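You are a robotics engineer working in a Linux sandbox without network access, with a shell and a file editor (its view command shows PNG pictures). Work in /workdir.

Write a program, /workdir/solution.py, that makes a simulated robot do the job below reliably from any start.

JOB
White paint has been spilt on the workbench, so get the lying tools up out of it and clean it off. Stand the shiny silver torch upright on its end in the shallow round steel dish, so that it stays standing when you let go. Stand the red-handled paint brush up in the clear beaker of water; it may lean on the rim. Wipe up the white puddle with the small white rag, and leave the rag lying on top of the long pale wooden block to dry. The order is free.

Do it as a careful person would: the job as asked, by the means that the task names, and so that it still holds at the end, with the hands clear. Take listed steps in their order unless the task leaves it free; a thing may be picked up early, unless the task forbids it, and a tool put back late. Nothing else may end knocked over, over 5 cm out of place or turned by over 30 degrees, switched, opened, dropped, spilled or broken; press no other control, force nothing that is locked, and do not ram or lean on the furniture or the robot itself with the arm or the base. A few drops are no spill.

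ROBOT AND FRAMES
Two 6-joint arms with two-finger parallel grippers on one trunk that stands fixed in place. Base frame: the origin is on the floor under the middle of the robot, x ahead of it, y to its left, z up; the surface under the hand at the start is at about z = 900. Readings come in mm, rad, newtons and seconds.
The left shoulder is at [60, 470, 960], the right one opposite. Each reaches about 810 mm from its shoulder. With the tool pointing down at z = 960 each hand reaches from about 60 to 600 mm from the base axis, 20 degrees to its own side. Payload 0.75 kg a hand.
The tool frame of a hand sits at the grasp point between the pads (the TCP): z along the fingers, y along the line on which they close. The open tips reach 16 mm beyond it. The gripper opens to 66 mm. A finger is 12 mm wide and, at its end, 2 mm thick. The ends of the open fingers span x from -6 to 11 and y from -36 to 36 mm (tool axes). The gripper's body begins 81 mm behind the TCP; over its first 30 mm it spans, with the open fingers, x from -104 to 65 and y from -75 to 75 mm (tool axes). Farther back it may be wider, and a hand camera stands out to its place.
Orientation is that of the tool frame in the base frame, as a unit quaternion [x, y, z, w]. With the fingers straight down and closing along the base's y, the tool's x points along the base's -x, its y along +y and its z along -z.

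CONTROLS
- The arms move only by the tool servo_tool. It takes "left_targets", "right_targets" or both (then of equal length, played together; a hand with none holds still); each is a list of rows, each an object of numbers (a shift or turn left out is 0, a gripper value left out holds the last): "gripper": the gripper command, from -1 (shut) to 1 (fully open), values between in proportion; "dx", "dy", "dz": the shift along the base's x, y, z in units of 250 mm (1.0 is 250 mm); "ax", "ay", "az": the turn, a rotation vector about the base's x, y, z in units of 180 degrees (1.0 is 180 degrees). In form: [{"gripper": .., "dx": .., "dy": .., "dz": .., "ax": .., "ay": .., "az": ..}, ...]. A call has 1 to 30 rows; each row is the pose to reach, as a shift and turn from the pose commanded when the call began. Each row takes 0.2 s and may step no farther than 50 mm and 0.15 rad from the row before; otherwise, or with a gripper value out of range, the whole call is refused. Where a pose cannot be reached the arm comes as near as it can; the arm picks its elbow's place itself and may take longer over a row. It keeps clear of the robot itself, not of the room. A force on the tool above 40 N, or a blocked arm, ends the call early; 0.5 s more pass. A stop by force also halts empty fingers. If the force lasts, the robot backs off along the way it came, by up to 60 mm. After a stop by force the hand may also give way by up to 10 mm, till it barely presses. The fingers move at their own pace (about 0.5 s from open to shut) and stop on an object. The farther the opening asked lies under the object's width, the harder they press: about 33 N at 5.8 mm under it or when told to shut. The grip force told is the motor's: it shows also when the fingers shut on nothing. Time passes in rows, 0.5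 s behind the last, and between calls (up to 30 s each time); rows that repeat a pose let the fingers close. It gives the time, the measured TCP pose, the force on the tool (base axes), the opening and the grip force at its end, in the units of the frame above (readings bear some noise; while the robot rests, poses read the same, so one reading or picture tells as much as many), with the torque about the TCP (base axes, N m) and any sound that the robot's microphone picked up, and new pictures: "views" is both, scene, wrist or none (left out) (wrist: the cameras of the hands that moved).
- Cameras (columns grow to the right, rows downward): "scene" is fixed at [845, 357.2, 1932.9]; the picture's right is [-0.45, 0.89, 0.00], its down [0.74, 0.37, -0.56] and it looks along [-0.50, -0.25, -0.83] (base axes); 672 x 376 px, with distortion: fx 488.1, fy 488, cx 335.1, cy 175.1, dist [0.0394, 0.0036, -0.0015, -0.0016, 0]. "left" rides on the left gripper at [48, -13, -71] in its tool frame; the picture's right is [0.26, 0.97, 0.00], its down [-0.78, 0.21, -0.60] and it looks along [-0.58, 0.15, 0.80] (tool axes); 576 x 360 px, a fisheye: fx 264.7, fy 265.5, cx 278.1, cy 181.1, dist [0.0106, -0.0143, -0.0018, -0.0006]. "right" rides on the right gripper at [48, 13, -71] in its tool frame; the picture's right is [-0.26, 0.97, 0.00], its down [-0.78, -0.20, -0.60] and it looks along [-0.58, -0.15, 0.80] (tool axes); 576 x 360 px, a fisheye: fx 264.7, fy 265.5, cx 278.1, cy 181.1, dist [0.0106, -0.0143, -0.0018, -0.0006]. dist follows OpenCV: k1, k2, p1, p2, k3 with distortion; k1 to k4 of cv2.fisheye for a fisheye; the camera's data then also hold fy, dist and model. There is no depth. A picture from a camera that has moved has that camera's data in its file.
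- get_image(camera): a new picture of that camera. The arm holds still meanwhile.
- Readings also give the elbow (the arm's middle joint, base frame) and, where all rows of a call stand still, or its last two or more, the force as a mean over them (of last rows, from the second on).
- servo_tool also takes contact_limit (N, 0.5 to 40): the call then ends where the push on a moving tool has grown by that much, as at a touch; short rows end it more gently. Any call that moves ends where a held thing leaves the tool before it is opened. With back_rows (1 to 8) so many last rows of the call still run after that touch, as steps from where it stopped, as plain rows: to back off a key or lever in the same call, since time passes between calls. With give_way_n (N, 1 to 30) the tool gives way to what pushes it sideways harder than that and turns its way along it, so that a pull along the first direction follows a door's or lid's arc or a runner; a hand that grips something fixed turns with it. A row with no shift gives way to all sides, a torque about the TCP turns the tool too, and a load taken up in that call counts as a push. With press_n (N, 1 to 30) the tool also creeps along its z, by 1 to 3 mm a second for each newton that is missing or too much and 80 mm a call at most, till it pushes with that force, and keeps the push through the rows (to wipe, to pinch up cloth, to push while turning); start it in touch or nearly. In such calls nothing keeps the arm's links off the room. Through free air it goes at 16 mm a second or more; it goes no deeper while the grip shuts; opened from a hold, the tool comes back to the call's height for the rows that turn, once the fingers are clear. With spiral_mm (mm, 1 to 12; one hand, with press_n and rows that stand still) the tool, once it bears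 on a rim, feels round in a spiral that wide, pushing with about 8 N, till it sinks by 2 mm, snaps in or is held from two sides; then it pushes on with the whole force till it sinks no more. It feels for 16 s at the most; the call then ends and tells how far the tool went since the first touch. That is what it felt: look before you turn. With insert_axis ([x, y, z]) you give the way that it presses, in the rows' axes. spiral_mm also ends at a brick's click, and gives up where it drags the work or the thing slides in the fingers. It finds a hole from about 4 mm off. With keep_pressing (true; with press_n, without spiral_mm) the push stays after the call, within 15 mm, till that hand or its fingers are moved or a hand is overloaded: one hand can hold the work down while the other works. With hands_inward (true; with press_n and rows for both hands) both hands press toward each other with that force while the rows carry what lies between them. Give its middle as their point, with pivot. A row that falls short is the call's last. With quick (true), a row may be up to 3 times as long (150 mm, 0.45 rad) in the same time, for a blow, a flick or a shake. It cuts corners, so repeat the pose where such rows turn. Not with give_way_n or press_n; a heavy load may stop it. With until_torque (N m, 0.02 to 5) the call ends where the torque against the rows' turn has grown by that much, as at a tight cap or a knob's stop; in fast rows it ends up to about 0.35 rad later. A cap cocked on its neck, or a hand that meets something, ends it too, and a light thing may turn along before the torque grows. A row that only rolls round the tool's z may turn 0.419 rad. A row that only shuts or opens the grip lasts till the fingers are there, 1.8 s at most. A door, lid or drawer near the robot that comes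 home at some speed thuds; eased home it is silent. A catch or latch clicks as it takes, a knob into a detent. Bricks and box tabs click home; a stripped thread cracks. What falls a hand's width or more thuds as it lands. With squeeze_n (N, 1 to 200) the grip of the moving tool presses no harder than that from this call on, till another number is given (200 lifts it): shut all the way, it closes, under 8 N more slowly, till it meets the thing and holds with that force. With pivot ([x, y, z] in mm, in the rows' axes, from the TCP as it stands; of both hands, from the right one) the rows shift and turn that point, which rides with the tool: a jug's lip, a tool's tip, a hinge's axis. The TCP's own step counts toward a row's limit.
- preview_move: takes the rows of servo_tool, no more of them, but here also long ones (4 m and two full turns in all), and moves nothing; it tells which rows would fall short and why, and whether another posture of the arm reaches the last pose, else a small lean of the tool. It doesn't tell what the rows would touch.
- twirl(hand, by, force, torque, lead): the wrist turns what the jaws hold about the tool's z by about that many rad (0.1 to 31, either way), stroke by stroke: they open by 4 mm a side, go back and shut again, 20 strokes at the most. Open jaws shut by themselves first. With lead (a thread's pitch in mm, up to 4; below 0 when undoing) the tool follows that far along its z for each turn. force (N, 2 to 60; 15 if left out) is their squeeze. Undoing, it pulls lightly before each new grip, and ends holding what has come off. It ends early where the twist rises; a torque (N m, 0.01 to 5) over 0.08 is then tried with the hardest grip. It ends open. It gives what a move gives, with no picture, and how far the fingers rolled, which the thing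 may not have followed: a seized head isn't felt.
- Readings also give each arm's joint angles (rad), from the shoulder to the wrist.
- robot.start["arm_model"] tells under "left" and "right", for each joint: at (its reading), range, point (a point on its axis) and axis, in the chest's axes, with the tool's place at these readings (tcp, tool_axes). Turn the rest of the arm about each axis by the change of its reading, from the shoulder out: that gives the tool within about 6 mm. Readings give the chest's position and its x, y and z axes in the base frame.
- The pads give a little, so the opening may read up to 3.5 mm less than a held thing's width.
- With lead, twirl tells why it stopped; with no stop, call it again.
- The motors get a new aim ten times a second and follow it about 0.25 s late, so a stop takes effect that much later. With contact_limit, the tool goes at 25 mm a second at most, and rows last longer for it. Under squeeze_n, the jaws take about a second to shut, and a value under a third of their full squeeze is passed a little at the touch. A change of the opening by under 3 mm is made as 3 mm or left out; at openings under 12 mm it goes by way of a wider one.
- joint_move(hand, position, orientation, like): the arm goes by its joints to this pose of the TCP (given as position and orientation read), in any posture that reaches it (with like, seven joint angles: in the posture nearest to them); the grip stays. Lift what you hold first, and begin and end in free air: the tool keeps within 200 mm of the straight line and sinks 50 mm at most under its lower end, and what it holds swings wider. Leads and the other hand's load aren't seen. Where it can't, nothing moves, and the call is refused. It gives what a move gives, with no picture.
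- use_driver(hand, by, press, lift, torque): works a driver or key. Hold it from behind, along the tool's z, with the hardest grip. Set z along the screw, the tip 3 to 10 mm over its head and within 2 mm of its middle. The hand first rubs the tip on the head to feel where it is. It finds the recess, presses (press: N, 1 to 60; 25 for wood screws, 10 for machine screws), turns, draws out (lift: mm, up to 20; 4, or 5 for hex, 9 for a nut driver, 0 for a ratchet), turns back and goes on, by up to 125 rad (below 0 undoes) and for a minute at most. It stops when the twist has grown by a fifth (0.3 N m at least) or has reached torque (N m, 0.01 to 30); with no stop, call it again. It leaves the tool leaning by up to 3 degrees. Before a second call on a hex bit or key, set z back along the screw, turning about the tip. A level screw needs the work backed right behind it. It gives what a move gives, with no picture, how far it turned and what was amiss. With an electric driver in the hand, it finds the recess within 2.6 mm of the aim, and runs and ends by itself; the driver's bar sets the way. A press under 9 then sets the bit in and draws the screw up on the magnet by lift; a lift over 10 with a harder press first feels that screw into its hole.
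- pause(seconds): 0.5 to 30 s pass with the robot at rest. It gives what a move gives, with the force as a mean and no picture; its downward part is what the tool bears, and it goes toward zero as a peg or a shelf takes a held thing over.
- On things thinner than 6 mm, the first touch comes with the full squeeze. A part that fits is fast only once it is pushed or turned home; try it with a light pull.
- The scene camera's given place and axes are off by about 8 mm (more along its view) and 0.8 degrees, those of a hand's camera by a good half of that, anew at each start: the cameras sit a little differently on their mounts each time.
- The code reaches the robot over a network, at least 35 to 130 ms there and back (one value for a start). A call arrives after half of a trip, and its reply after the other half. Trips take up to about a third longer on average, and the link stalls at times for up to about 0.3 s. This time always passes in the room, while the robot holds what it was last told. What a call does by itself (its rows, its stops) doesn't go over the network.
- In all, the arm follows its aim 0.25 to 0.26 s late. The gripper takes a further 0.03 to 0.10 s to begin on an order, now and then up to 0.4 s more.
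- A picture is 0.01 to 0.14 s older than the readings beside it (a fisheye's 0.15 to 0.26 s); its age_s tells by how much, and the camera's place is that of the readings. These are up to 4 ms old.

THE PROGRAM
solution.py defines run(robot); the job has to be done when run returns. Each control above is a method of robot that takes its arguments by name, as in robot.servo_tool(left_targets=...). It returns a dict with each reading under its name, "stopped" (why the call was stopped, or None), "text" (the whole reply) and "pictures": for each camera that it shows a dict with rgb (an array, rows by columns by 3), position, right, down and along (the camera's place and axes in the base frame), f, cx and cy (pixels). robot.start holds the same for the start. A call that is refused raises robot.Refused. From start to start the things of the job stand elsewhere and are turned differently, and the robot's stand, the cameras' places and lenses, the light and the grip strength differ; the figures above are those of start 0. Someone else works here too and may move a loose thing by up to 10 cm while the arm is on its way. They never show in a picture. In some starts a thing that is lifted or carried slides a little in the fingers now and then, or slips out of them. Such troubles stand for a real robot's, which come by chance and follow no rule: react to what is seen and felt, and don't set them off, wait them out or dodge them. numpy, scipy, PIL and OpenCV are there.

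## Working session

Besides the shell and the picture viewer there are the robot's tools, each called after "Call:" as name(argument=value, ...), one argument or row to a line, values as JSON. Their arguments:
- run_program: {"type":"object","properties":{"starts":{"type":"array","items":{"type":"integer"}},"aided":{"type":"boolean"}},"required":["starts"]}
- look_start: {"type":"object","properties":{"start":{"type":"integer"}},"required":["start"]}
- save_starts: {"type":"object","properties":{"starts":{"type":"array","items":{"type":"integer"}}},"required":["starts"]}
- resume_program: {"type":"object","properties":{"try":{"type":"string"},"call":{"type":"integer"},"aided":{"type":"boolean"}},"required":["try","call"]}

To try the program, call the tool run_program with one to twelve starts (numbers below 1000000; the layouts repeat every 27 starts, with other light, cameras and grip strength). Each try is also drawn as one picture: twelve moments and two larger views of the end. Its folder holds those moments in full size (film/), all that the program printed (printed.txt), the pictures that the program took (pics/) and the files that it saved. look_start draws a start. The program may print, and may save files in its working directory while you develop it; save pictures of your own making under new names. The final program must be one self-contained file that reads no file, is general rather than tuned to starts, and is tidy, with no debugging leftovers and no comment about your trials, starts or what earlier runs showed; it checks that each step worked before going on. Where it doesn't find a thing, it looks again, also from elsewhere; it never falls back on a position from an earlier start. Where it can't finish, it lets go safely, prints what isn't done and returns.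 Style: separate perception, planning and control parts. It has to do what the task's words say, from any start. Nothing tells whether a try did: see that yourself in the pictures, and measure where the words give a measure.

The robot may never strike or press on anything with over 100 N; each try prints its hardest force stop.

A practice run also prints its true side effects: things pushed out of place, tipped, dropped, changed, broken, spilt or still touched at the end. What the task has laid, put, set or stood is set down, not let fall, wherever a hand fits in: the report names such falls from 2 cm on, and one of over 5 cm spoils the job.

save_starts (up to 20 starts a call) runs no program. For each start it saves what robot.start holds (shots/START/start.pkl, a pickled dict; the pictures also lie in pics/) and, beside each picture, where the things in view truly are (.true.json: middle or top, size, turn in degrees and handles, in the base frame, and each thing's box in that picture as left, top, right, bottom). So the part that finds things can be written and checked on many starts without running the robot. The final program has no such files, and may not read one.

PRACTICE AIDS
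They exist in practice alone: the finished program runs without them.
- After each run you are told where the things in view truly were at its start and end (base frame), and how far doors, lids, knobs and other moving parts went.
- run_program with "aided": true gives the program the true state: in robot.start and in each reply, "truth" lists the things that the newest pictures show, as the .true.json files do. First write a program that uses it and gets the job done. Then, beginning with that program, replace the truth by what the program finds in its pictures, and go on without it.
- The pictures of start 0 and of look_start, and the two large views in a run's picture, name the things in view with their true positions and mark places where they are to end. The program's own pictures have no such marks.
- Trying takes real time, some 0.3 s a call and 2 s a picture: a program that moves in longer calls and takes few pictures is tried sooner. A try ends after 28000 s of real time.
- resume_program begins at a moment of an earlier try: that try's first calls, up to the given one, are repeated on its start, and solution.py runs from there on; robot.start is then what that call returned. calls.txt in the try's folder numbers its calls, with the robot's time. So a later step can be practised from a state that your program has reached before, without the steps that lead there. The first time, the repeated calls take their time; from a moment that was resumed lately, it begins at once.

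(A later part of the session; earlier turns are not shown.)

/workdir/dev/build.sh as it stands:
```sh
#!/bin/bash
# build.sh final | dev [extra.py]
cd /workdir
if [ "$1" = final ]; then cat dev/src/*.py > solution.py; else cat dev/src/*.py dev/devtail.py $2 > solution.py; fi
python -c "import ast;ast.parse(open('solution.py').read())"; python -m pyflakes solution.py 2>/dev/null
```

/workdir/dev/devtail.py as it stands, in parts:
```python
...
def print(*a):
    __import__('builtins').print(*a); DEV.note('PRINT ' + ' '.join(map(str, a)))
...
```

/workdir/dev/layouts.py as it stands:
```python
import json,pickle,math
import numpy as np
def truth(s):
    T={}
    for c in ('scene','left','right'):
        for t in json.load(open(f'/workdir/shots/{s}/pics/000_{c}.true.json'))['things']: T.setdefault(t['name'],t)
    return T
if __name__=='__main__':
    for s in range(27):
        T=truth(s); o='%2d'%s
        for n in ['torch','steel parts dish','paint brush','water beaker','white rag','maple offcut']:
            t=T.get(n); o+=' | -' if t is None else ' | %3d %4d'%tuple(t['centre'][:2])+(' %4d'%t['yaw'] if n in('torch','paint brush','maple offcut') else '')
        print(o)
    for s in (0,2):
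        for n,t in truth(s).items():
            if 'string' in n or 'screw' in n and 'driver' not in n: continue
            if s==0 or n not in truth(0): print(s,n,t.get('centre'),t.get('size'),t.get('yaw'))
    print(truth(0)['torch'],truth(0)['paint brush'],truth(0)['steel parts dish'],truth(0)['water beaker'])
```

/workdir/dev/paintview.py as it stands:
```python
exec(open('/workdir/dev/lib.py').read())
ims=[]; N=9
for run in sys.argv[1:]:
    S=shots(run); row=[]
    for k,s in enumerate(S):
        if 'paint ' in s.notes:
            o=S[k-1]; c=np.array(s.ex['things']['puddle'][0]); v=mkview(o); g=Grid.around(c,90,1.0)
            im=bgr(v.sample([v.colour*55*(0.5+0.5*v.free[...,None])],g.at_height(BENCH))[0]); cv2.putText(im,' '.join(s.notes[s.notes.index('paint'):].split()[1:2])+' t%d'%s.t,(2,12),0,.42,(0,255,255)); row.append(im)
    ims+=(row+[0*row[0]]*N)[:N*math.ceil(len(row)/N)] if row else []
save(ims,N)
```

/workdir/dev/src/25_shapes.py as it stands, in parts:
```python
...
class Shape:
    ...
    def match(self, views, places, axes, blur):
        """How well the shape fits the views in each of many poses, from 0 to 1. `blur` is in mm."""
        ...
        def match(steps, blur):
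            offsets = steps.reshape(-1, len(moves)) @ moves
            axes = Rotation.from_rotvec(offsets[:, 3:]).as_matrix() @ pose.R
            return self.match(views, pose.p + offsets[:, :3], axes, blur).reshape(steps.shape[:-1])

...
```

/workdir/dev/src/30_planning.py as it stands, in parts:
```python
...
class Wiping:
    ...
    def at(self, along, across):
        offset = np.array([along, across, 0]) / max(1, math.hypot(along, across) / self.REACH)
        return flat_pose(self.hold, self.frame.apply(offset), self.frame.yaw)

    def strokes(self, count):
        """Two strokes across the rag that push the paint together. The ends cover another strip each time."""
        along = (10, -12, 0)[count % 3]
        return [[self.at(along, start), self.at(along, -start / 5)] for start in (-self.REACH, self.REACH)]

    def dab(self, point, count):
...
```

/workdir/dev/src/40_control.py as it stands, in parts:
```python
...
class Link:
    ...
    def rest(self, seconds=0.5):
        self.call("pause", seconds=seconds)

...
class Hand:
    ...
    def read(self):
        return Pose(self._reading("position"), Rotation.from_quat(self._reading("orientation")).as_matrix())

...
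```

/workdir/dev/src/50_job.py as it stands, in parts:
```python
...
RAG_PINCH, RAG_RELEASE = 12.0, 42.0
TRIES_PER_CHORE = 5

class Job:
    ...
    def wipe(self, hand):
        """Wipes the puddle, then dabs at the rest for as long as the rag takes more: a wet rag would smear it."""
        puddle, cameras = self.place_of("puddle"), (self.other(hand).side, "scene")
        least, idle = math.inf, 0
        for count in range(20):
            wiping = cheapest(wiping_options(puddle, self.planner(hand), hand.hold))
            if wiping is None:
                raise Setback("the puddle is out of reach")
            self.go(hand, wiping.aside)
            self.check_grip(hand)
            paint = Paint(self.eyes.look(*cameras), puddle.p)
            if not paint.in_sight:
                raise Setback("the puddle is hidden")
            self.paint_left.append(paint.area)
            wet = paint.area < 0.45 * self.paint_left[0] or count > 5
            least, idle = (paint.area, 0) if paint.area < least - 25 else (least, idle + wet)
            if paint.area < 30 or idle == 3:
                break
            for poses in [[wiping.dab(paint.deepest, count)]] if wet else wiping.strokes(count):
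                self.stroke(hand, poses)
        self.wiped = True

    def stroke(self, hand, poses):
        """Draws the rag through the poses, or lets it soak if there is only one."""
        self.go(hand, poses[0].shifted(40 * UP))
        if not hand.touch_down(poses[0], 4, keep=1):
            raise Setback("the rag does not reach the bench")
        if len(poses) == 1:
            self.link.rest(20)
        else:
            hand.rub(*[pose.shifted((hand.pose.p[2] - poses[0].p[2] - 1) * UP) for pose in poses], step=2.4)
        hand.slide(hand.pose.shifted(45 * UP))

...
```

Call:
run_program(
  starts=[2,0],
  aided=true,
)

```text
start 2: the program ran to its end; ended at 735 s after 339 calls; force stops 0; side effects: none; picture: runs/033_start2/film.png
truly, at the start (base frame, mm): torch middle [314.0, 272.0, 922.0], turned 82.0 degrees; steel parts dish middle [495.0, 85.0, 921.0], turned 176.0 degrees; paint brush middle [362.0, -384.0, 908.0], turned 130.0 degrees; water beaker middle [456.0, -91.0, 960.0], turned 92.0 degrees; white rag middle [495.0, 241.0, 903.0], its own corners [[442.0, 257.0, 903.0], [514.0, 193.0, 903.0], [547.0, 223.0, 903.0], [475.0, 287.0, 903.0]], 100% lying open; maple offcut middle [302.0, 467.0, 910.0], turned -59.0 degrees; sanding block middle [528.0, -539.0, 910.0], turned -42.0 degrees; inner neck holder bar middle [159.0, -807.0, 1020.0], turned to -0.0 degrees (shut 0.0, open 110.0); guitar neck middle [104.0, -771.0, 992.0], turned -21.0 degrees; black meter plug middle [597.0, -670.0, 967.0], turned -86.0 degrees; spare knob middle [622.0, -514.0, 912.0], turned -90.0 degrees; red meter plug middle [606.0, -688.0, 967.0], turned -86.0 degrees; high E guitar string middle [224.0, -824.0, 944.0]; B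 guitar string middle [200.0, -821.0, 941.0]; G guitar string middle [182.0, -815.0, 933.0]; D guitar string middle [177.0, -820.0, 930.0]
truly, at the end (base frame, mm): torch middle [314.0, 272.0, 922.0], turned 82.0 degrees; steel parts dish middle [495.0, 85.0, 921.0], turned 176.0 degrees; paint brush middle [362.0, -384.0, 908.0], turned 130.0 degrees; water beaker middle [456.0, -91.0, 960.0], turned 92.0 degrees; white rag middle [296.0, 468.0, 925.0], its own corners [[262.0, 502.0, 923.0], [285.0, 438.0, 923.0], [326.0, 447.0, 923.0], [300.0, 515.0, 923.0]], 91% lying open; maple offcut middle [302.0, 467.0, 910.0], turned -59.0 degrees; old bridge plate middle [500.0, 500.0, 906.0], turned -90.0 degrees; dull control plate middle [590.0, 480.0, 901.0], turned -95.0 degrees; pliers middle [572.0, -120.0, 908.0], turned -98.0 degrees
truly, parts that move: inner neck holder bar turns from 0 (shut) to 110 (open) degrees: -0 at the start, -0 to -0 on the way, -0 at the end; cleaner start key slides from 0 (shut) to 2 (open) mm: -0 at the start, -0 to -0 on the way, -0 at the end; buffing wheel turns from 0 (shut) to 360 (open) degrees: 0 at the start, 0 to 0 on the way, 0 at the end; buffer power key slides from 0 (shut) to 2 (open) mm: -0 at the start, -0 to -0 on the way, -0 at the end; cleaner lid turns from 0 (shut) to 105 (open) degrees: -0 at the start, -0 to -0 on the way, -0 at the end

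start 0: the program ran to its end; ended at 709 s after 352 calls; force stops 0; side effects: none; picture: runs/033_start0/film.png
truly, at the start (base frame, mm): torch middle [336.0, 98.0, 922.0], turned -74.0 degrees; steel parts dish middle [525.0, 92.0, 921.0], turned -100.0 degrees; paint brush middle [343.0, -238.0, 908.0], turned 171.0 degrees; water beaker middle [453.0, -102.0, 960.0], turned 68.0 degrees; white rag middle [495.0, 241.0, 903.0], its own corners [[442.0, 257.0, 903.0], [514.0, 193.0, 903.0], [547.0, 223.0, 903.0], [475.0, 287.0, 903.0]], 100% lying open; maple offcut middle [374.0, 509.0, 910.0], turned -11.0 degrees; sanding block middle [528.0, -539.0, 910.0], turned -42.0 degrees; inner neck holder bar middle [159.0, -807.0, 1020.0], turned to -0.0 degrees (shut 0.0, open 110.0); guitar neck middle [104.0, -771.0, 992.0], turned -21.0 degrees; black meter plug middle [597.0, -670.0, 967.0], turned -86.0 degrees; neck screw middle [496.0, -748.0, 920.0], turned -111.0 degrees; red meter plug middle [606.0, -688.0, 967.0], turned -86.0 degrees; high E guitar string middle [224.0, -824.0, 944.0]; B guitar string middle [200.0, -821.0, 941.0]; G guitar string middle [182.0, -815.0, 933.0]; neck screw middle [516.0, -741.0, 903.0], turned -110.0 degrees
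truly, at the end (base frame, mm): torch middle [336.0, 99.0, 922.0], turned -75.0 degrees; steel parts dish middle [525.0, 92.0, 921.0], turned -100.0 degrees; paint brush middle [343.0, -238.0, 908.0], turned 171.0 degrees; water beaker middle [453.0, -102.0, 960.0], turned 68.0 degrees; white rag middle [368.0, 504.0, 925.0], its own corners [[323.0, 493.0, 923.0], [388.0, 476.0, 923.0], [396.0, 513.0, 923.0], [333.0, 534.0, 924.0]], 91% lying open; maple offcut middle [374.0, 509.0, 910.0], turned -11.0 degrees; old bridge plate middle [500.0, 500.0, 906.0], turned -90.0 degrees; dull control plate middle [590.0, 480.0, 901.0], turned -95.0 degrees; pliers middle [572.0, -120.0, 908.0], turned -98.0 degrees
truly, parts that move: inner neck holder bar turns from 0 (shut) to 110 (open) degrees: -0 at the start, -0 to -0 on the way, -0 at the end; cleaner start key slides from 0 (shut) to 2 (open) mm: -0 at the start, -0 to -0 on the way, -0 at the end; buffing wheel turns from 0 (shut) to 360 (open) degrees: 0 at the start, 0 to 0 on the way, 0 at the end; cleaner lid turns from 0 (shut) to 105 (open) degrees: -0 at the start, -0 to -0 on the way, -0 at the end; buffer power key slides from 0 (shut) to 2 (open) mm: -0 at the start, -0 to -0 on the way, -0 at the end
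```

```bash
cd /workdir && python dev/paintview.py runs/033_start2 runs/033_start0; grep -hE 'grip|PRINT|STOP' runs/033_start*/notes.txt | cut -c1-90
```

```text
31 t45 grip 12.0 z900.6 l F[ 1  1 14] g12.6/2.9
32 t46 grip 0 z899.9 l F[ 1  1 14] g12.6/2.7
349 t704 grip 42.0 z922.6 l F[ 1  1 -8] g41.6/0.1
351 t708 grip 66.0 z1001.4 l F[ 3 -1 -6] g65.6/0.1
29 t42 grip 12.0 z900.1 l F[-1 -1 13] g10.5/4.0
30 t43 grip 0 z900.1 l F[ 0 -2 13] g10.5/3.0
336 t730 grip 42.0 z923.3 l F[  0  -2 -10] g42.0/0.0
338 t734 grip 66.0 z993.4 l F[-6 -9 -6] g66.1/0.0
```

View /workdir/view/m0.png

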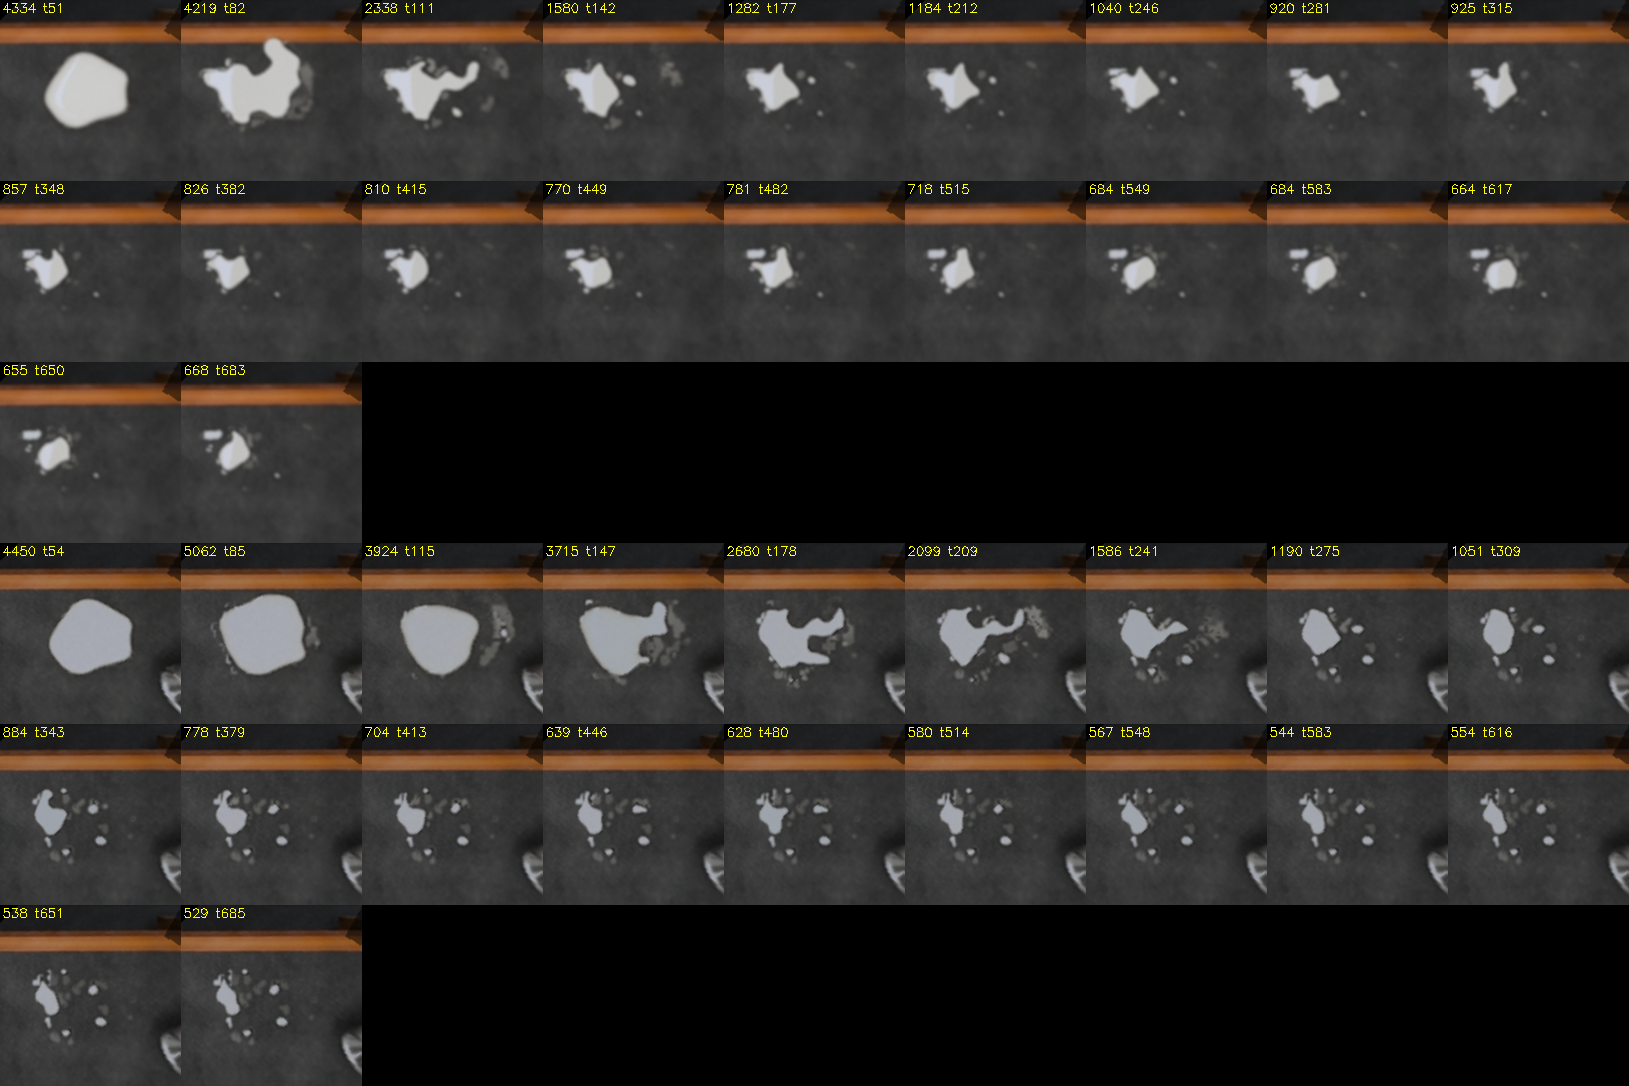

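```bash
cd /workdir; python - <<'EOF'
p='dev/src/30_planning.py'; s=open(p).read()
s=s.replace('''        """Two strokes across the rag that push the paint together. The ends cover another strip each time."""
        along = (10, -12, 0)[count % 3]
        return [[self.at(along, start), self.at(along, -start / 5)] for start in (-self.REACH, self.REACH)]
''','''        """Two strokes that push the paint together, away from the bench's front edge; each time on another strip."""
        along, meeting = (10, -12, 0)[count % 3], math.copysign(10, self.frame.R[0, 1])
        return [[self.at(along, start), self.at(along, meeting)] for start in (-self.REACH, self.REACH)]
''')
open(p,'w').write(s)
p='dev/src/50_job.py'; s=open(p).read()
s=s.replace("for count in range(20):","for count in range(WIPING_ROUNDS):").replace("self.link.rest(20)","self.link.rest(30)").replace("TRIES_PER_CHORE = 5","WIPING_ROUNDS = 20\nTRIES_PER_CHORE = 5")
open(p,'w').write(s)
EOF
printf '\nWIPING_ROUNDS = 2\n' > dev/exp/short.py; dev/build.sh dev dev/exp/short.py; python dev/layouts.py | cut -c1-150
```

```text
 0 | 336   98  -74 | 525   92 | 343 -238  171 | 453 -102 | 495  241 | 374  509  -11
 1 | 395  132  108 | 609   85 | 381 -341   66 | 473 -156 | 545  241 | 384  408    1
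 2 | 314  272   82 | 495   85 | 362 -384  130 | 456  -91 | 495  241 | 302  467  -59
 3 | 392  215   65 | 619   94 | 406 -328  -57 | 481  -70 | 545  241 | 351  403   54
 4 | 360  228  -86 | 587  100 | 410 -408   89 | 519  -62 | 545  241 | 437  415   54
 5 | 419  308  -39 | 624  102 | 467 -388  144 | 528  -65 | 595  241 | 465  504  -88
 6 | 350  219  -61 | 583   84 | 507 -318    3 | 487 -168 | 545  241 | 367  425 -133
 7 | 306  202  -73 | 537   92 | 468 -320  -72 | 450  -85 | 495  241 | 385  381   -7
 8 | 395  229  153 | 610   93 | 405 -251 -149 | 495  -81 | 545  241 | 396  426 -136
 9 | 378  138   56 | 540   80 | 402 -330  144 | 480 -158 | 545  241 | 369  304  163
10 | 343  169 -160 | 490   30 | 420 -308  -71 | 452 -110 | 495  191 | 368  436  156
11 | 402  181  118 | 670   91 | 415 -264  -56 | 536  -94 | 595  241 | 505  466   92
12 | 364  115   91 | 540   80 | 533 -339  115 | 495  -79 | 545  241 | 353  505   70
13 | 377  313    2 | 541  110 | 545 -342 -120 | 488  -65 | 545  241 | 355  492   80
14 | 389  179   39 | 636   98 | 382 -374   11 | 505 -151 | 545  241 | 448  488   77
15 | 298  217 -123 | 552   38 | 391 -228    3 | 444 -113 | 495  191 | 389  425  124
16 | 434  257  127 | 634   44 | 526 -329  -75 | 536 -124 | 595  191 | 490  446   93
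17 | 424  138   16 | 646   87 | 444 -400   87 | 547  -80 | 595  241 | 464  431   50
18 | 455  114  -89 | 598   99 | 428 -389  176 | 512 -140 | 545  241 | 390  522  -20
19 | 369   57  -88 | 490   30 | 421 -292   62 | 460 -120 | 495  191 | 321  304  -76
20 | 373  124   65 | 584   85 | 471 -291 -159 | 510 -140 | 545  241 | 461  395  174
21 | 358  144  -80 | 531   43 | 341 -449  165 | 429 -139 | 495  191 | 315  432   56
22 | 390  165  -79 | 574   86 | 565 -319   15 | 546  -74 | 595  241 | 415  471 -143
23 | 319  249  155 | 577   94 | 335 -325   -2 | 460  -70 | 495  241 | 362  436  -26
24 | 338  192  160 | 568  112 | 445 -305   72 | 438  -54 | 495  241 | 397  492 -119
25 | 386  137 -104 | 540   80 | 409 -293  108 | 518  -88 | 545  241 | 323  502   90
26 | 354  159  107 | 556   53 | 460 -375 -152 | 388 -209 | 495  191 | 392  454   87
0 torch [336.0, 98.0, 922.0] [167.0, 44.0, 44.0] -74.0
0 steel parts dish [525.0, 92.0, 921.0] [150.0, 146.0, 42.0] -100.0
0 paint brush [343.0, -238.0, 908.0] [220.0, 51.0, 17.0] 171.0
0 water beaker [453.0, -102.0, 960.0] [96.0, 94.0, 120.0] 68.0
0 white rag [495.0, 241.0, 903.0] None None
0 maple offcut [374.0, 509.0, 910.0] [160.0, 60.0, 20.0] -11.0
0 sanding block [528.0, -539.0, 910.0] [92.0, 38.0, 20.0] -42.0
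0 inner neck holder bar [159.0, -807.0, 1020.0] None None
0 guitar neck [104.0, -771.0, 992.0] [632.0, 77.0, 36.0] -21.0
0 black meter plug [597.0, -670.0, 967.0] [59.0, 44.0, 21.0] -86.0
0 red meter plug [606.0, -688.0, 967.0] [67.0, 52.0, 21.0] -86.0
2 spare knob [622.0, -514.0, 912.0] [23.0, 22.0, 16.0] -90.0
{'name': 'torch', 'centre': [336.0, 98.0, 922.0], 'size': [167.0, 44.0, 44.0], 'yaw': -74.0, 'tilt': 0, 'foot_top_z': [900.0, 944.0], 'handles': [[329
```

Call:
run_program(
  starts=[1,6,7,8,9,10],
  aided=true,
)

```text
start 1: the program ran to its end; ended at 299 s after 185 calls; force stops 0; side effects: none; picture: runs/034_start1/film.png
truly, at the start (base frame, mm): torch middle [395.0, 132.0, 922.0], turned 108.0 degrees; steel parts dish middle [609.0, 85.0, 921.0], turned 1.0 degrees; paint brush middle [381.0, -341.0, 908.0], turned 66.0 degrees; water beaker middle [473.0, -156.0, 960.0], turned 17.0 degrees; white rag middle [545.0, 241.0, 903.0], its own corners [[492.0, 257.0, 903.0], [564.0, 193.0, 903.0], [597.0, 223.0, 903.0], [525.0, 287.0, 903.0]], 100% lying open; maple offcut middle [384.0, 408.0, 910.0], turned 1.0 degrees; guitar neck middle [154.0, -771.0, 992.0], turned -21.0 degrees; inner neck holder bar middle [209.0, -807.0, 1020.0], turned to -0.0 degrees (shut 0.0, open 110.0); sanding block middle [578.0, -539.0, 910.0], turned -42.0 degrees; sixth tuning peg middle [-14.0, -662.0, 975.0], turned to 0.0 degrees (shut 0.0, open 360.0); high E guitar string middle [274.0, -824.0, 944.0]; B guitar string middle [250.0, -821.0, 941.0]; outer neck holder bar middle [45.0, -746.0, 980.0], turned to 0.6 degrees (shut 0.0, open 110.0); G guitar string middle [232.0, -815.0, 933.0]; D guitar string middle [227.0, -820.0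, 930.0]; A guitar string middle [232.0, -833.0, 932.0]
truly, at the end (base frame, mm): torch middle [604.0, 95.0, 996.0], turned -57.0 degrees; steel parts dish middle [609.0, 85.0, 921.0], turned 1.0 degrees; paint brush middle [499.0, -150.0, 1002.0], turned -168.0 degrees; water beaker middle [473.0, -156.0, 960.0], turned 17.0 degrees; white rag middle [372.0, 416.0, 925.0], its own corners [[325.0, 397.0, 923.0], [413.0, 398.0, 923.0], [415.0, 412.0, 923.0], [332.0, 440.0, 922.0]], 85% lying open; maple offcut middle [384.0, 408.0, 910.0], turned 1.0 degrees; guitar neck middle [154.0, -771.0, 992.0], turned -21.0 degrees; inner neck holder bar middle [209.0, -807.0, 1020.0], turned to -0.0 degrees (shut 0.0, open 110.0); old bridge plate middle [550.0, 500.0, 906.0], turned -90.0 degrees; sixth tuning peg middle [-14.0, -662.0, 975.0], turned to 0.0 degrees (shut 0.0, open 360.0); outer neck holder bar middle [45.0, -746.0, 980.0], turned to 0.6 degrees (shut 0.0, open 110.0); sanding block middle [578.0, -539.0, 910.0], turned -42.0 degrees; high E guitar string middle [274.0, -824.0, 944.0]; B guitar string middle [250.0, -821.0, 941.0]; G guitar string middle [232.0, -815.0, 933.0]; fifth tuning peg middle [-49.0, -651.0, 966.0], turned to 0.0 degrees (shut 0.0, open 360.0)
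truly, parts that move: inner neck holder bar turns from 0 (shut) to 110 (open) degrees: -0 at the start, -0 to -0 on the way, -0 at the end; sixth tuning peg turns from 0 (shut) to 360 (open) degrees: 0 at the start, 0 to 0 on the way, 0 at the end; outer neck holder bar turns from 0 (shut) to 110 (open) degrees: 0.6 at the start, 0.6 to 0.6 on the way, 0.6 at the end; fifth tuning peg turns from 0 (shut) to 360 (open) degrees: 0 at the start, 0 to 0 on the way, 0 at the end; cleaner start key slides from 0 (shut) to 2 (open) mm: -0 at the start, -0 to -0 on the way, -0 at the end; cleaner lid turns from 0 (shut) to 105 (open) degrees: -0 at the start, -0 to -0 on the way, -0 at the end; buffing wheel turns from 0 (shut) to 360 (open) degrees: 0 at the start, 0 to 0 on the way, 0 at the end; buffer power key slides from 0 (shut) to 2 (open) mm: -0 at the start, -0 to -0 on the way, -0 at the end

start 6: the program ran to its end; ended at 320 s after 211 calls; force stops 0; side effects: paint brush is still touched; rag was laid on the spill, not wiped over it; picture: runs/034_start6/film.png
truly, at the start (base frame, mm): torch middle [350.0, 219.0, 922.0], turned -61.0 degrees; steel parts dish middle [583.0, 84.0, 921.0], turned 7.0 degrees; paint brush middle [507.0, -318.0, 908.0], turned 3.0 degrees; water beaker middle [487.0, -168.0, 960.0], turned -63.0 degrees; white rag middle [545.0, 241.0, 903.0], its own corners [[492.0, 257.0, 903.0], [564.0, 193.0, 903.0], [597.0, 223.0, 903.0], [525.0, 287.0, 903.0]], 100% lying open; maple offcut middle [367.0, 425.0, 910.0], turned -133.0 degrees; guitar neck middle [154.0, -771.0, 992.0], turned -21.0 degrees; inner neck holder bar middle [209.0, -807.0, 1020.0], turned to -0.0 degrees (shut 0.0, open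 110.0); sanding block middle [578.0, -539.0, 910.0], turned -42.0 degrees; high E guitar string middle [274.0, -824.0, 944.0]; B guitar string middle [250.0, -821.0, 941.0]; outer neck holder bar middle [45.0, -746.0, 980.0], turned to 0.6 degrees (shut 0.0, open 110.0); G guitar string middle [232.0, -815.0, 933.0]; D guitar string middle [227.0, -820.0, 930.0]; A guitar string middle [232.0, -833.0, 932.0]; low E guitar string middle [242.0, -842.0, 934.0]
truly, at the end (base frame, mm): torch middle [577.0, 75.0, 996.0], turned 0.0 degrees; steel parts dish middle [583.0, 84.0, 921.0], turned 7.0 degrees; paint brush middle [311.0, -468.0, 1163.0], turned -3.0 degrees; water beaker middle [487.0, -168.0, 960.0], turned -63.0 degrees; white rag middle [365.0, 420.0, 924.0], its own corners [[350.0, 369.0, 923.0], [412.0, 438.0, 923.0], [382.0, 469.0, 923.0], [319.0, 400.0, 923.0]], 100% lying open; maple offcut middle [367.0, 425.0, 910.0], turned -133.0 degrees; guitar neck middle [154.0, -771.0, 992.0], turned -21.0 degrees; inner neck holder bar middle [209.0, -807.0, 1020.0], turned to -0.0 degrees (shut 0.0, open 110.0); sanding block middle [578.0, -539.0, 910.0], turned -42.0 degrees; old bridge plate middle [550.0, 500.0, 906.0], turned -90.0 degrees; outer neck holder bar middle [45.0, -746.0, 980.0], turned to 0.6 degrees (shut 0.0, open 110.0); high E guitar string middle [274.0, -824.0, 944.0]; B guitar string middle [250.0, -821.0, 941.0]; G guitar string middle [232.0, -815.0, 933.0]; D guitar string middle [227.0, -820.0, 930.0]
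truly, parts that move: inner neck holder bar turns from 0 (shut) to 110 (open) degrees: -0 at the start, -0 to -0 on the way, -0 at the end; outer neck holder bar turns from 0 (shut) to 110 (open) degrees: 0.6 at the start, 0.6 to 0.6 on the way, 0.6 at the end; cleaner lid turns from 0 (shut) to 105 (open) degrees: -0 at the start, -0 to -0 on the way, -0 at the end; buffing wheel turns from 0 (shut) to 360 (open) degrees: 0 at the start, 0 to 0 on the way, 0 at the end; kitchen scale tare button slides from 0 (shut) to 2 (open) mm: -0 at the start, -0 to -0 on the way, -0 at the end; cleaner start key slides from 0 (shut) to 2 (open) mm: -0 at the start, -0 to -0 on the way, -0 at the end; buffer power key slides from 0 (shut) to 2 (open) mm: -0 at the start, -0 to -0 on the way, -0 at the end; sixth tuning peg turns from 0 (shut) to 360 (open) degrees: 0 at the start, 0 to 0 on the way, 0 at the end
Setback: the brush does not sit well in the fingers.
Setback: the right arm cannot follow the line.
Setback: the beaker was not found.
Setback: the right arm cannot follow the line.
Setback: the brush was not found.
Setback: the right arm cannot follow the line.
Setback: the beaker was not found.
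Setback: the right arm cannot follow the line.
Setback: the beaker was not found.
Setback: the right arm cannot follow the line.
Not done: the brush does not stand in the beaker.

start 7: the program ran to its end; ended at 405 s after 258 calls; force stops 0; side effects: paint brush is still touched; picture: runs/034_start7/film.png
truly, at the start (base frame, mm): torch middle [306.0, 202.0, 922.0], turned -73.0 degrees; steel parts dish middle [537.0, 92.0, 921.0], turned 173.0 degrees; paint brush middle [468.0, -320.0, 908.0], turned -72.0 degrees; water beaker middle [450.0, -85.0, 960.0], turned 110.0 degrees; white rag middle [495.0, 241.0, 903.0], its own corners [[442.0, 257.0, 903.0], [514.0, 193.0, 903.0], [547.0, 223.0, 903.0], [475.0, 287.0, 903.0]], 100% lying open; maple offcut middle [385.0, 381.0, 910.0], turned -7.0 degrees; sanding block middle [528.0, -539.0, 910.0], turned -42.0 degrees; inner neck holder bar middle [159.0, -807.0, 1020.0], turned to -0.0 degrees (shut 0.0, open 110.0); guitar neck middle [104.0, -771.0, 992.0], turned -21.0 degrees; black meter plug middle [597.0, -670.0, 967.0], turned -86.0 degrees; red meter plug middle [606.0, -688.0, 967.0], turned -86.0 degrees; high E guitar string middle [224.0, -824.0, 944.0]; B guitar string middle [200.0, -821.0, 941.0]; G guitar string middle [182.0, -815.0, 933.0]; spare knob middle [654.0, -524.0, 912.0], turned -50.0 degrees; D guitar string middle [177.0, -820.0, 930.0]
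truly, at the end (base frame, mm): torch middle [543.0, 91.0, 996.0], turned 20.0 degrees; steel parts dish middle [537.0, 92.0, 921.0], turned 173.0 degrees; paint brush middle [330.0, -474.0, 1174.0], turned 0.0 degrees; water beaker middle [450.0, -85.0, 960.0], turned 110.0 degrees; white rag middle [378.0, 381.0, 926.0], its own corners [[333.0, 365.0, 923.0], [414.0, 356.0, 923.0], [425.0, 392.0, 923.0], [343.0, 406.0, 923.0]], 74% lying open; maple offcut middle [385.0, 381.0, 910.0], turned -6.0 degrees; old bridge plate middle [500.0, 500.0, 906.0], turned -90.0 degrees; sanding block middle [528.0, -539.0, 910.0], turned -42.0 degrees; inner neck holder bar middle [159.0, -807.0, 1020.0], turned to -0.0 degrees (shut 0.0, open 110.0); guitar neck middle [104.0, -771.0, 992.0], turned -21.0 degrees; dull control plate middle [590.0, 480.0, 901.0], turned -95.0 degrees; high E guitar string middle [224.0, -824.0, 944.0]; B guitar string middle [200.0, -821.0, 941.0]; G guitar string middle [182.0, -815.0, 933.0]
truly, parts that move: inner neck holder bar turns from 0 (shut) to 110 (open) degrees: -0 at the start, -0 to -0 on the way, -0 at the end; cleaner start key slides from 0 (shut) to 2 (open) mm: -0 at the start, -0 to -0 on the way, -0 at the end; cleaner lid turns from 0 (shut) to 105 (open) degrees: -0 at the start, -0 to -0 on the way, -0 at the end; buffing wheel turns from 0 (shut) to 360 (open) degrees: 0 at the start, 0 to 0 on the way, 0 at the end; kitchen scale tare button slides from 0 (shut) to 2 (open) mm: -0 at the start, -0 to -0 on the way, -0 at the end; buffer power key slides from 0 (shut) to 2 (open) mm: -0 at the start, -0 to -0 on the way, -0 at the end; sixth tuning peg turns from 0 (shut) to 360 (open) degrees: 0 at the start, 0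 to 0 on the way, 0 at the end; outer neck holder bar turns from 0 (shut) to 110 (open) degrees: 0.6 at the start, 0.6 to 0.6 on the way, 0.6 at the end
Setback: the thing slipped out of the fingers.
Setback: the brush does not sit well in the fingers.
Setback: the right arm cannot follow the line.
Setback: the brush was not found.
Setback: the right arm cannot follow the line.
Setback: the brush was not found.
Setback: the right arm cannot follow the line.
Setback: the brush was not found.
Setback: the right arm cannot follow the line.
Not done: the brush does not stand in the beaker.

start 8: the program did not end by itself; ended at 307 s after 186 calls; force stops 0; side effects: none; picture: runs/034_start8/film.png
truly, at the start (base frame, mm): torch middle [395.0, 229.0, 922.0], turned 153.0 degrees; steel parts dish middle [610.0, 93.0, 921.0], turned -157.0 degrees; paint brush middle [405.0, -251.0, 908.0], turned -149.0 degrees; water beaker middle [495.0, -81.0, 960.0], turned -174.0 degrees; white rag middle [545.0, 241.0, 903.0], its own corners [[492.0, 257.0, 903.0], [564.0, 193.0, 903.0], [597.0, 223.0, 903.0], [525.0, 287.0, 903.0]], 100% lying open; maple offcut middle [396.0, 426.0, 910.0], turned -136.0 degrees; guitar neck middle [154.0, -771.0, 992.0], turned -21.0 degrees; sanding block middle [578.0, -539.0, 910.0], turned -42.0 degrees; inner neck holder bar middle [209.0, -807.0, 1020.0], turned to -0.0 degrees (shut 0.0, open 110.0); high E guitar string middle [274.0, -824.0, 944.0]; B guitar string middle [250.0, -821.0, 941.0]; outer neck holder bar middle [45.0, -746.0, 980.0], turned to 0.6 degrees (shut 0.0, open 110.0); G guitar string middle [232.0, -815.0, 933.0]; D guitar string middle [227.0, -820.0, 930.0]; A guitar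 string middle [232.0, -833.0, 932.0]; low E guitar string middle [242.0, -842.0, 934.0]
truly, at the end (base frame, mm): torch middle [470.0, 221.0, 924.0], turned -180.0 degrees; steel parts dish middle [610.0, 93.0, 921.0], turned -157.0 degrees; paint brush middle [405.0, -251.0, 908.0], turned -149.0 degrees; water beaker middle [495.0, -81.0, 960.0], turned -174.0 degrees; white rag middle [545.0, 241.0, 903.0], its own corners [[492.0, 257.0, 903.0], [564.0, 193.0, 904.0], [597.0, 223.0, 903.0], [525.0, 287.0, 903.0]], 100% lying open; maple offcut middle [396.0, 426.0, 910.0], turned -136.0 degrees; pliers middle [622.0, -120.0, 908.0], turned -98.0 degrees; cross screwdriver middle [730.0, -120.0, 915.0], turned -84.0 degrees; sanding block middle [578.0, -539.0, 910.0], turned -42.0 degrees; old black pickup middle [793.0, -371.0, 908.0], turned -82.0 degrees; kitchen scale tare button middle [824.0, -195.0, 919.0], slid to -0.0 (shut 0.0, open 2.0); blue parts bin middle [718.0, -533.0, 926.0], turned -86.0 degrees; peg winder handle middle [870.0, -275.0, 934.0], turned to 0.0 degrees (shut 0.0, open 360.0); nut file middle [707.0, -631.0, 934.0], turned -86.0 degrees; peg winder middle [907.0, -269.0, 910.0], turned 10.0 degrees; black meter plug middle [647.0, -670.0, 967.0], turned -86.0 degrees
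truly, parts that move: inner neck holder bar turns from 0 (shut) to 110 (open) degrees: -0 at the start, -0 to -0 on the way, -0 at the end; outer neck holder bar turns from 0 (shut) to 110 (open) degrees: 0.6 at the start, 0.6 to 0.6 on the way, 0.6 at the end; buffing wheel turns from 0 (shut) to 360 (open) degrees: 0 at the start, 0 to 0 on the way, 0 at the end; cleaner start key slides from 0 (shut) to 2 (open) mm: -0 at the start, -0 to -0 on the way, -0 at the end; cleaner lid turns from 0 (shut) to 105 (open) degrees: -0 at the start, -0 to -0 on the way, -0 at the end; kitchen scale tare button slides from 0 (shut) to 2 (open) mm: -0 at the start, -0 to -0 on the way, -0 at the end; multimeter dial turns from 0 (shut) to 180 (open) degrees: 0 at the start, 0 to 0 on the way, 0 at the end; red tool case lid turns from 0 (shut) to 115 (open) degrees: -0 at the start, -0 to -0 on the way, -0 at the end
Setback: the dish is out of reach.
Setback: the dish is out of reach.
Setback: the rag was not found.
Setback: the rag was not found.

start 9: the program ran to its end; ended at 350 s after 236 calls; force stops 0; side effects: none; picture: runs/034_start9/film.png
truly, at the start (base frame, mm): torch middle [378.0, 138.0, 922.0], turned 56.0 degrees; steel parts dish middle [540.0, 80.0, 921.0], turned -90.0 degrees; paint brush middle [402.0, -330.0, 908.0], turned 144.0 degrees; water beaker middle [480.0, -158.0, 960.0], turned -121.0 degrees; white rag middle [545.0, 241.0, 903.0], its own corners [[492.0, 257.0, 903.0], [564.0, 193.0, 903.0], [597.0, 223.0, 903.0], [525.0, 287.0, 903.0]], 100% lying open; maple offcut middle [369.0, 304.0, 910.0], turned 163.0 degrees; guitar neck middle [154.0, -771.0, 992.0], turned -21.0 degrees; inner neck holder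 bar middle [209.0, -807.0, 1020.0], turned to -0.0 degrees (shut 0.0, open 110.0); sanding block middle [578.0, -539.0, 910.0], turned -42.0 degrees; high E guitar string middle [274.0, -824.0, 944.0]; B guitar string middle [250.0, -821.0, 941.0]; G guitar string middle [232.0, -815.0, 933.0]; D guitar string middle [227.0, -820.0, 930.0]; A guitar string middle [232.0, -833.0, 932.0]; low E guitar string middle [242.0, -842.0, 934.0]; black meter plug middle [647.0, -670.0, 967.0], turned -86.0 degrees
truly, at the end (base frame, mm): torch middle [544.0, 82.0, 996.0], turned -78.0 degrees; steel parts dish middle [540.0, 80.0, 921.0], turned -90.0 degrees; paint brush middle [506.0, -152.0, 1002.0], turned -167.0 degrees; water beaker middle [480.0, -158.0, 960.0], turned -121.0 degrees; white rag middle [357.0, 307.0, 924.0], its own corners [[309.0, 300.0, 923.0], [381.0, 272.0, 923.0], [407.0, 305.0, 923.0], [325.0, 342.0, 923.0]], 94% lying open; maple offcut middle [369.0, 304.0, 910.0], turned 163.0 degrees; guitar neck middle [154.0, -771.0, 992.0], turned -21.0 degrees; inner neck holder bar middle [209.0, -807.0, 1020.0], turned to -0.0 degrees (shut 0.0, open 110.0); old bridge plate middle [550.0, 500.0, 906.0], turned -90.0 degrees; sanding block middle [578.0, -539.0, 910.0], turned -42.0 degrees; outer neck holder bar middle [45.0, -746.0, 980.0], turned to 0.6 degrees (shut 0.0, open 110.0); high E guitar string middle [274.0, -824.0, 944.0]; B guitar string middle [250.0, -821.0, 941.0]; G guitar string middle [232.0, -815.0, 933.0]; D guitar string middle [227.0, -820.0, 930.0]
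truly, parts that move: inner neck holder bar turns from 0 (shut) to 110 (open) degrees: -0 at the start, -0 to -0 on the way, -0 at the end; cleaner start key slides from 0 (shut) to 2 (open) mm: -0 at the start, -0 to -0 on the way, -0 at the end; cleaner lid turns from 0 (shut) to 105 (open) degrees: -0 at the start, -0 to -0 on the way, -0 at the end; buffing wheel turns from 0 (shut) to 360 (open) degrees: 0 at the start, 0 to 0 on the way, 0 at the end; kitchen scale tare button slides from 0 (shut) to 2 (open) mm: -0 at the start, -0 to -0 on the way, -0 at the end; buffer power key slides from 0 (shut) to 2 (open) mm: -0 at the start, -0 to -0 on the way, -0 at the end; multimeter dial turns from 0 (shut) to 180 (open) degrees: 0 at the start, 0 to 0 on the way, 0 at the end; peg winder handle turns from 0 (shut) to 360 (open) degrees: 0 at the start, 0 to 0 on the way, 0 at the end
Setback: the block is no longer in sight.

start 10: the program ran to its end; ended at 382 s after 251 calls; force stops 0; side effects: none; picture: runs/034_start10/film.png
truly, at the start (base frame, mm): torch middle [343.0, 169.0, 922.0], turned -160.0 degrees; steel parts dish middle [490.0, 30.0, 921.0], turned -90.0 degrees; paint brush middle [420.0, -308.0, 908.0], turned -71.0 degrees; water beaker middle [452.0, -110.0, 960.0], turned -2.0 degrees; white rag middle [495.0, 191.0, 903.0], its own corners [[442.0, 207.0, 903.0], [514.0, 143.0, 903.0], [547.0, 173.0, 903.0], [475.0, 237.0, 903.0]], 100% lying open; maple offcut middle [368.0, 436.0, 910.0], turned 156.0 degrees; sanding block middle [528.0, -589.0, 910.0], turned -42.0 degrees; black meter plug middle [597.0, -720.0, 967.0], turned -86.0 degrees; guitar neck middle [104.0, -821.0, 992.0], turned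 -21.0 degrees; spare knob middle [654.0, -574.0, 912.0], turned -50.0 degrees; red meter plug middle [606.0, -738.0, 967.0], turned -86.0 degrees; old bridge plate middle [500.0, 450.0, 906.0], turned -90.0 degrees
truly, at the end (base frame, mm): torch middle [516.0, 17.0, 996.0], turned 1.0 degrees; steel parts dish middle [490.0, 30.0, 921.0], turned -90.0 degrees; paint brush middle [448.0, -84.0, 1002.0], turned -81.0 degrees; water beaker middle [452.0, -110.0, 960.0], turned -2.0 degrees; white rag middle [356.0, 438.0, 925.0], its own corners [[308.0, 437.0, 923.0], [378.0, 402.0, 923.0], [403.0, 429.0, 923.0], [329.0, 475.0, 923.0]], 82% lying open; maple offcut middle [368.0, 436.0, 910.0], turned 156.0 degrees; old bridge plate middle [500.0, 450.0, 906.0], turned -90.0 degrees; sanding block middle [528.0, -589.0, 910.0], turned -42.0 degrees; dull control plate middle [590.0, 430.0, 901.0], turned -95.0 degrees; guitar neck middle [104.0, -821.0, 992.0], turned -21.0 degrees; inner neck holder bar middle [159.0, -857.0, 1020.0], turned to -0.0 degrees (shut 0.0, open 110.0)
truly, parts that move: inner neck holder bar turns from 0 (shut) to 110 (open) degrees: -0 at the start, -0 to -0 on the way, -0 at the end; buffer power key slides from 0 (shut) to 2 (open) mm: -0 at the start, -0 to -0 on the way, -0 at the end; buffing wheel turns from 0 (shut) to 360 (open) degrees: 0 at the start, 0 to 0 on the way, 0 at the end; cleaner start key slides from 0 (shut) to 2 (open) mm: -0 at the start, -0 to -0 on the way, -0 at the end; cleaner lid turns from 0 (shut) to 105 (open) degrees: -0 at the start, -0 to -0 on the way, -0 at the end; multimeter dial turns from 0 (shut) to 180 (open) degrees: 0 at the start, 0 to 0 on the way, 0 at the end; kitchen scale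 tare button slides from 0 (shut) to 2 (open) mm: -0 at the start, -0 to -0 on the way, -0 at the end; peg winder handle turns from 0 (shut) to 360 (open) degrees: 0 at the start, 0 to 0 on the way, 0 at the end
Setback: the dish is out of reach.
```

```bash
cd /workdir && cat > dev/sum.py <<'EOF'
import sys,re,glob
for run in [r for a in sys.argv[1:] for r in sorted(glob.glob('/workdir/runs/%s*'%a),key=lambda r:int(r.split('start')[1]))]:
    L=open(run+'/notes.txt').read().split('\n'); print('==',run.split('/')[-1],L[-2])
    m={}
    for l in L:
        g=re.match(r'\d+ t\d+ (rest|held|stand) (\w+) .*?m(-?\d\.\d\d)',l)
        if g: m.setdefault(g[1][0]+g[2],[]).append(g[3][-2:] if g[3][0]!='-' else '00')
    print('  ',' '.join('%s:%s'%(k,','.join(v)) for k,v in m.items()))
    print('   plan',' '.join(''.join(l.split()[3:5])+l.split()[5][4:] for l in L if ' plan ' in l),'| paint',','.join(l.split()[3] for l in L if ' paint ' in l))
    for l in L:
        if 'PRINT' in l or 'STOP' in l or 'SOUND' in l or 'touch False' in l: print('  ',l.replace('stopped in ','')[:105])
EOF
python dev/sum.py 034
```

```text
== 034_start1 186 t298 END cpu 40
   rdish:59,54,55 rtorch:69,78,79 rbeaker:47,44 rbrush:79,77,76 rblock:84,78 rrag:69,69,70,77,73 rpuddle:98 htorch:52,42,41,44 storch:20,30 hbrush:76,62,61,62 sbrush:72,63
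   plan torchleft16.3 ragleft0.7 brushright0.9 | paint 4246,3944
== 034_start6 212 t320 END cpu 66
   rdish:58,40,41 rtorch:70,75,76 rbeaker:41,26,31,31,31,31,40,31,31,31,31,31,29,29,29,29,37,29 rbrush:79,76,75,31,36,36,30,37 rblock:83,78 rrag:79,77,76,78,79,79,79,80,79 rpuddle:63 htorch:42,40,41 storch:37,33,29,31,33,29 hbrush:75,23 sbrush:15,15
   plan torchleft0.7 ragleft0.3 brushright0.8 | paint 0
   124 t168 PRINT Setback: the brush does not sit well in the fingers.
   125 t170 PRINT Setback: the right arm cannot follow the line.
   144 t199 PRINT Setback: the beaker was not found.
   145 t205 PRINT Setback: the right arm cannot follow the line.
   161 t225 PRINT Setback: the brush was not found.
   162 t231 PRINT Setback: the right arm cannot follow the line.
   178 t249 PRINT Setback: the beaker was not found.
   179 t256 PRINT Setback: the right arm cannot follow the line.
   195 t294 PRINT Setback: the beaker was not found.
   196 t300 PRINT Setback: the right arm cannot follow the line.
   212 t320 PRINT Not done: the brush does not stand in the beaker.
== 034_start7 259 t405 END cpu 62
   rdish:60,60 rtorch:72,73,77 rbeaker:49,46,40,45,50,38 rbrush:80,66,67,76,62,64,32,35,30,37 rblock:83,82 rrag:67,71,71,76,77,79,78,70,79 rpuddle:92 htorch:41,39,37 storch:23,30,29,28,29,28 sbrush:15,27,25,19,25 hbrush:71,23
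   plan torchleft0.7 ragleft0.7 brushright1.2 brushright1.2 | paint 4320,3998
   143 t214 STOP row 5 (right hand): the held thing left the tool; the commanded pose is now the measured on
   143 t214 PRINT Setback: the thing slipped out of the fingers.
   188 t297 PRINT Setback: the brush does not sit well in the fingers.
   189 t299 PRINT Setback: the right arm cannot follow the line.
   208 t330 PRINT Setback: the brush was not found.
   209 t336 PRINT Setback: the right arm cannot follow the line.
   225 t354 PRINT Setback: the brush was not found.
   226 t359 PRINT Setback: the right arm cannot follow the line.
   242 t379 PRINT Setback: the brush was not found.
   243 t384 PRINT Setback: the right arm cannot follow the line.
   259 t405 PRINT Not done: the brush does not stand in the beaker.Traceback (most recent call last):
  File "/workdir/dev/sum.py", line 3, in <module>
    L=open(run+'/notes.txt').read().split('\n'); print('==',run.split('/')[-1],L[-2])
      ~~~~^^^^^^^^^^^^^^^^^^
FileNotFoundError: [Errno 2] No such file or directory: '/workdir/runs/034_start8/notes.txt'
```

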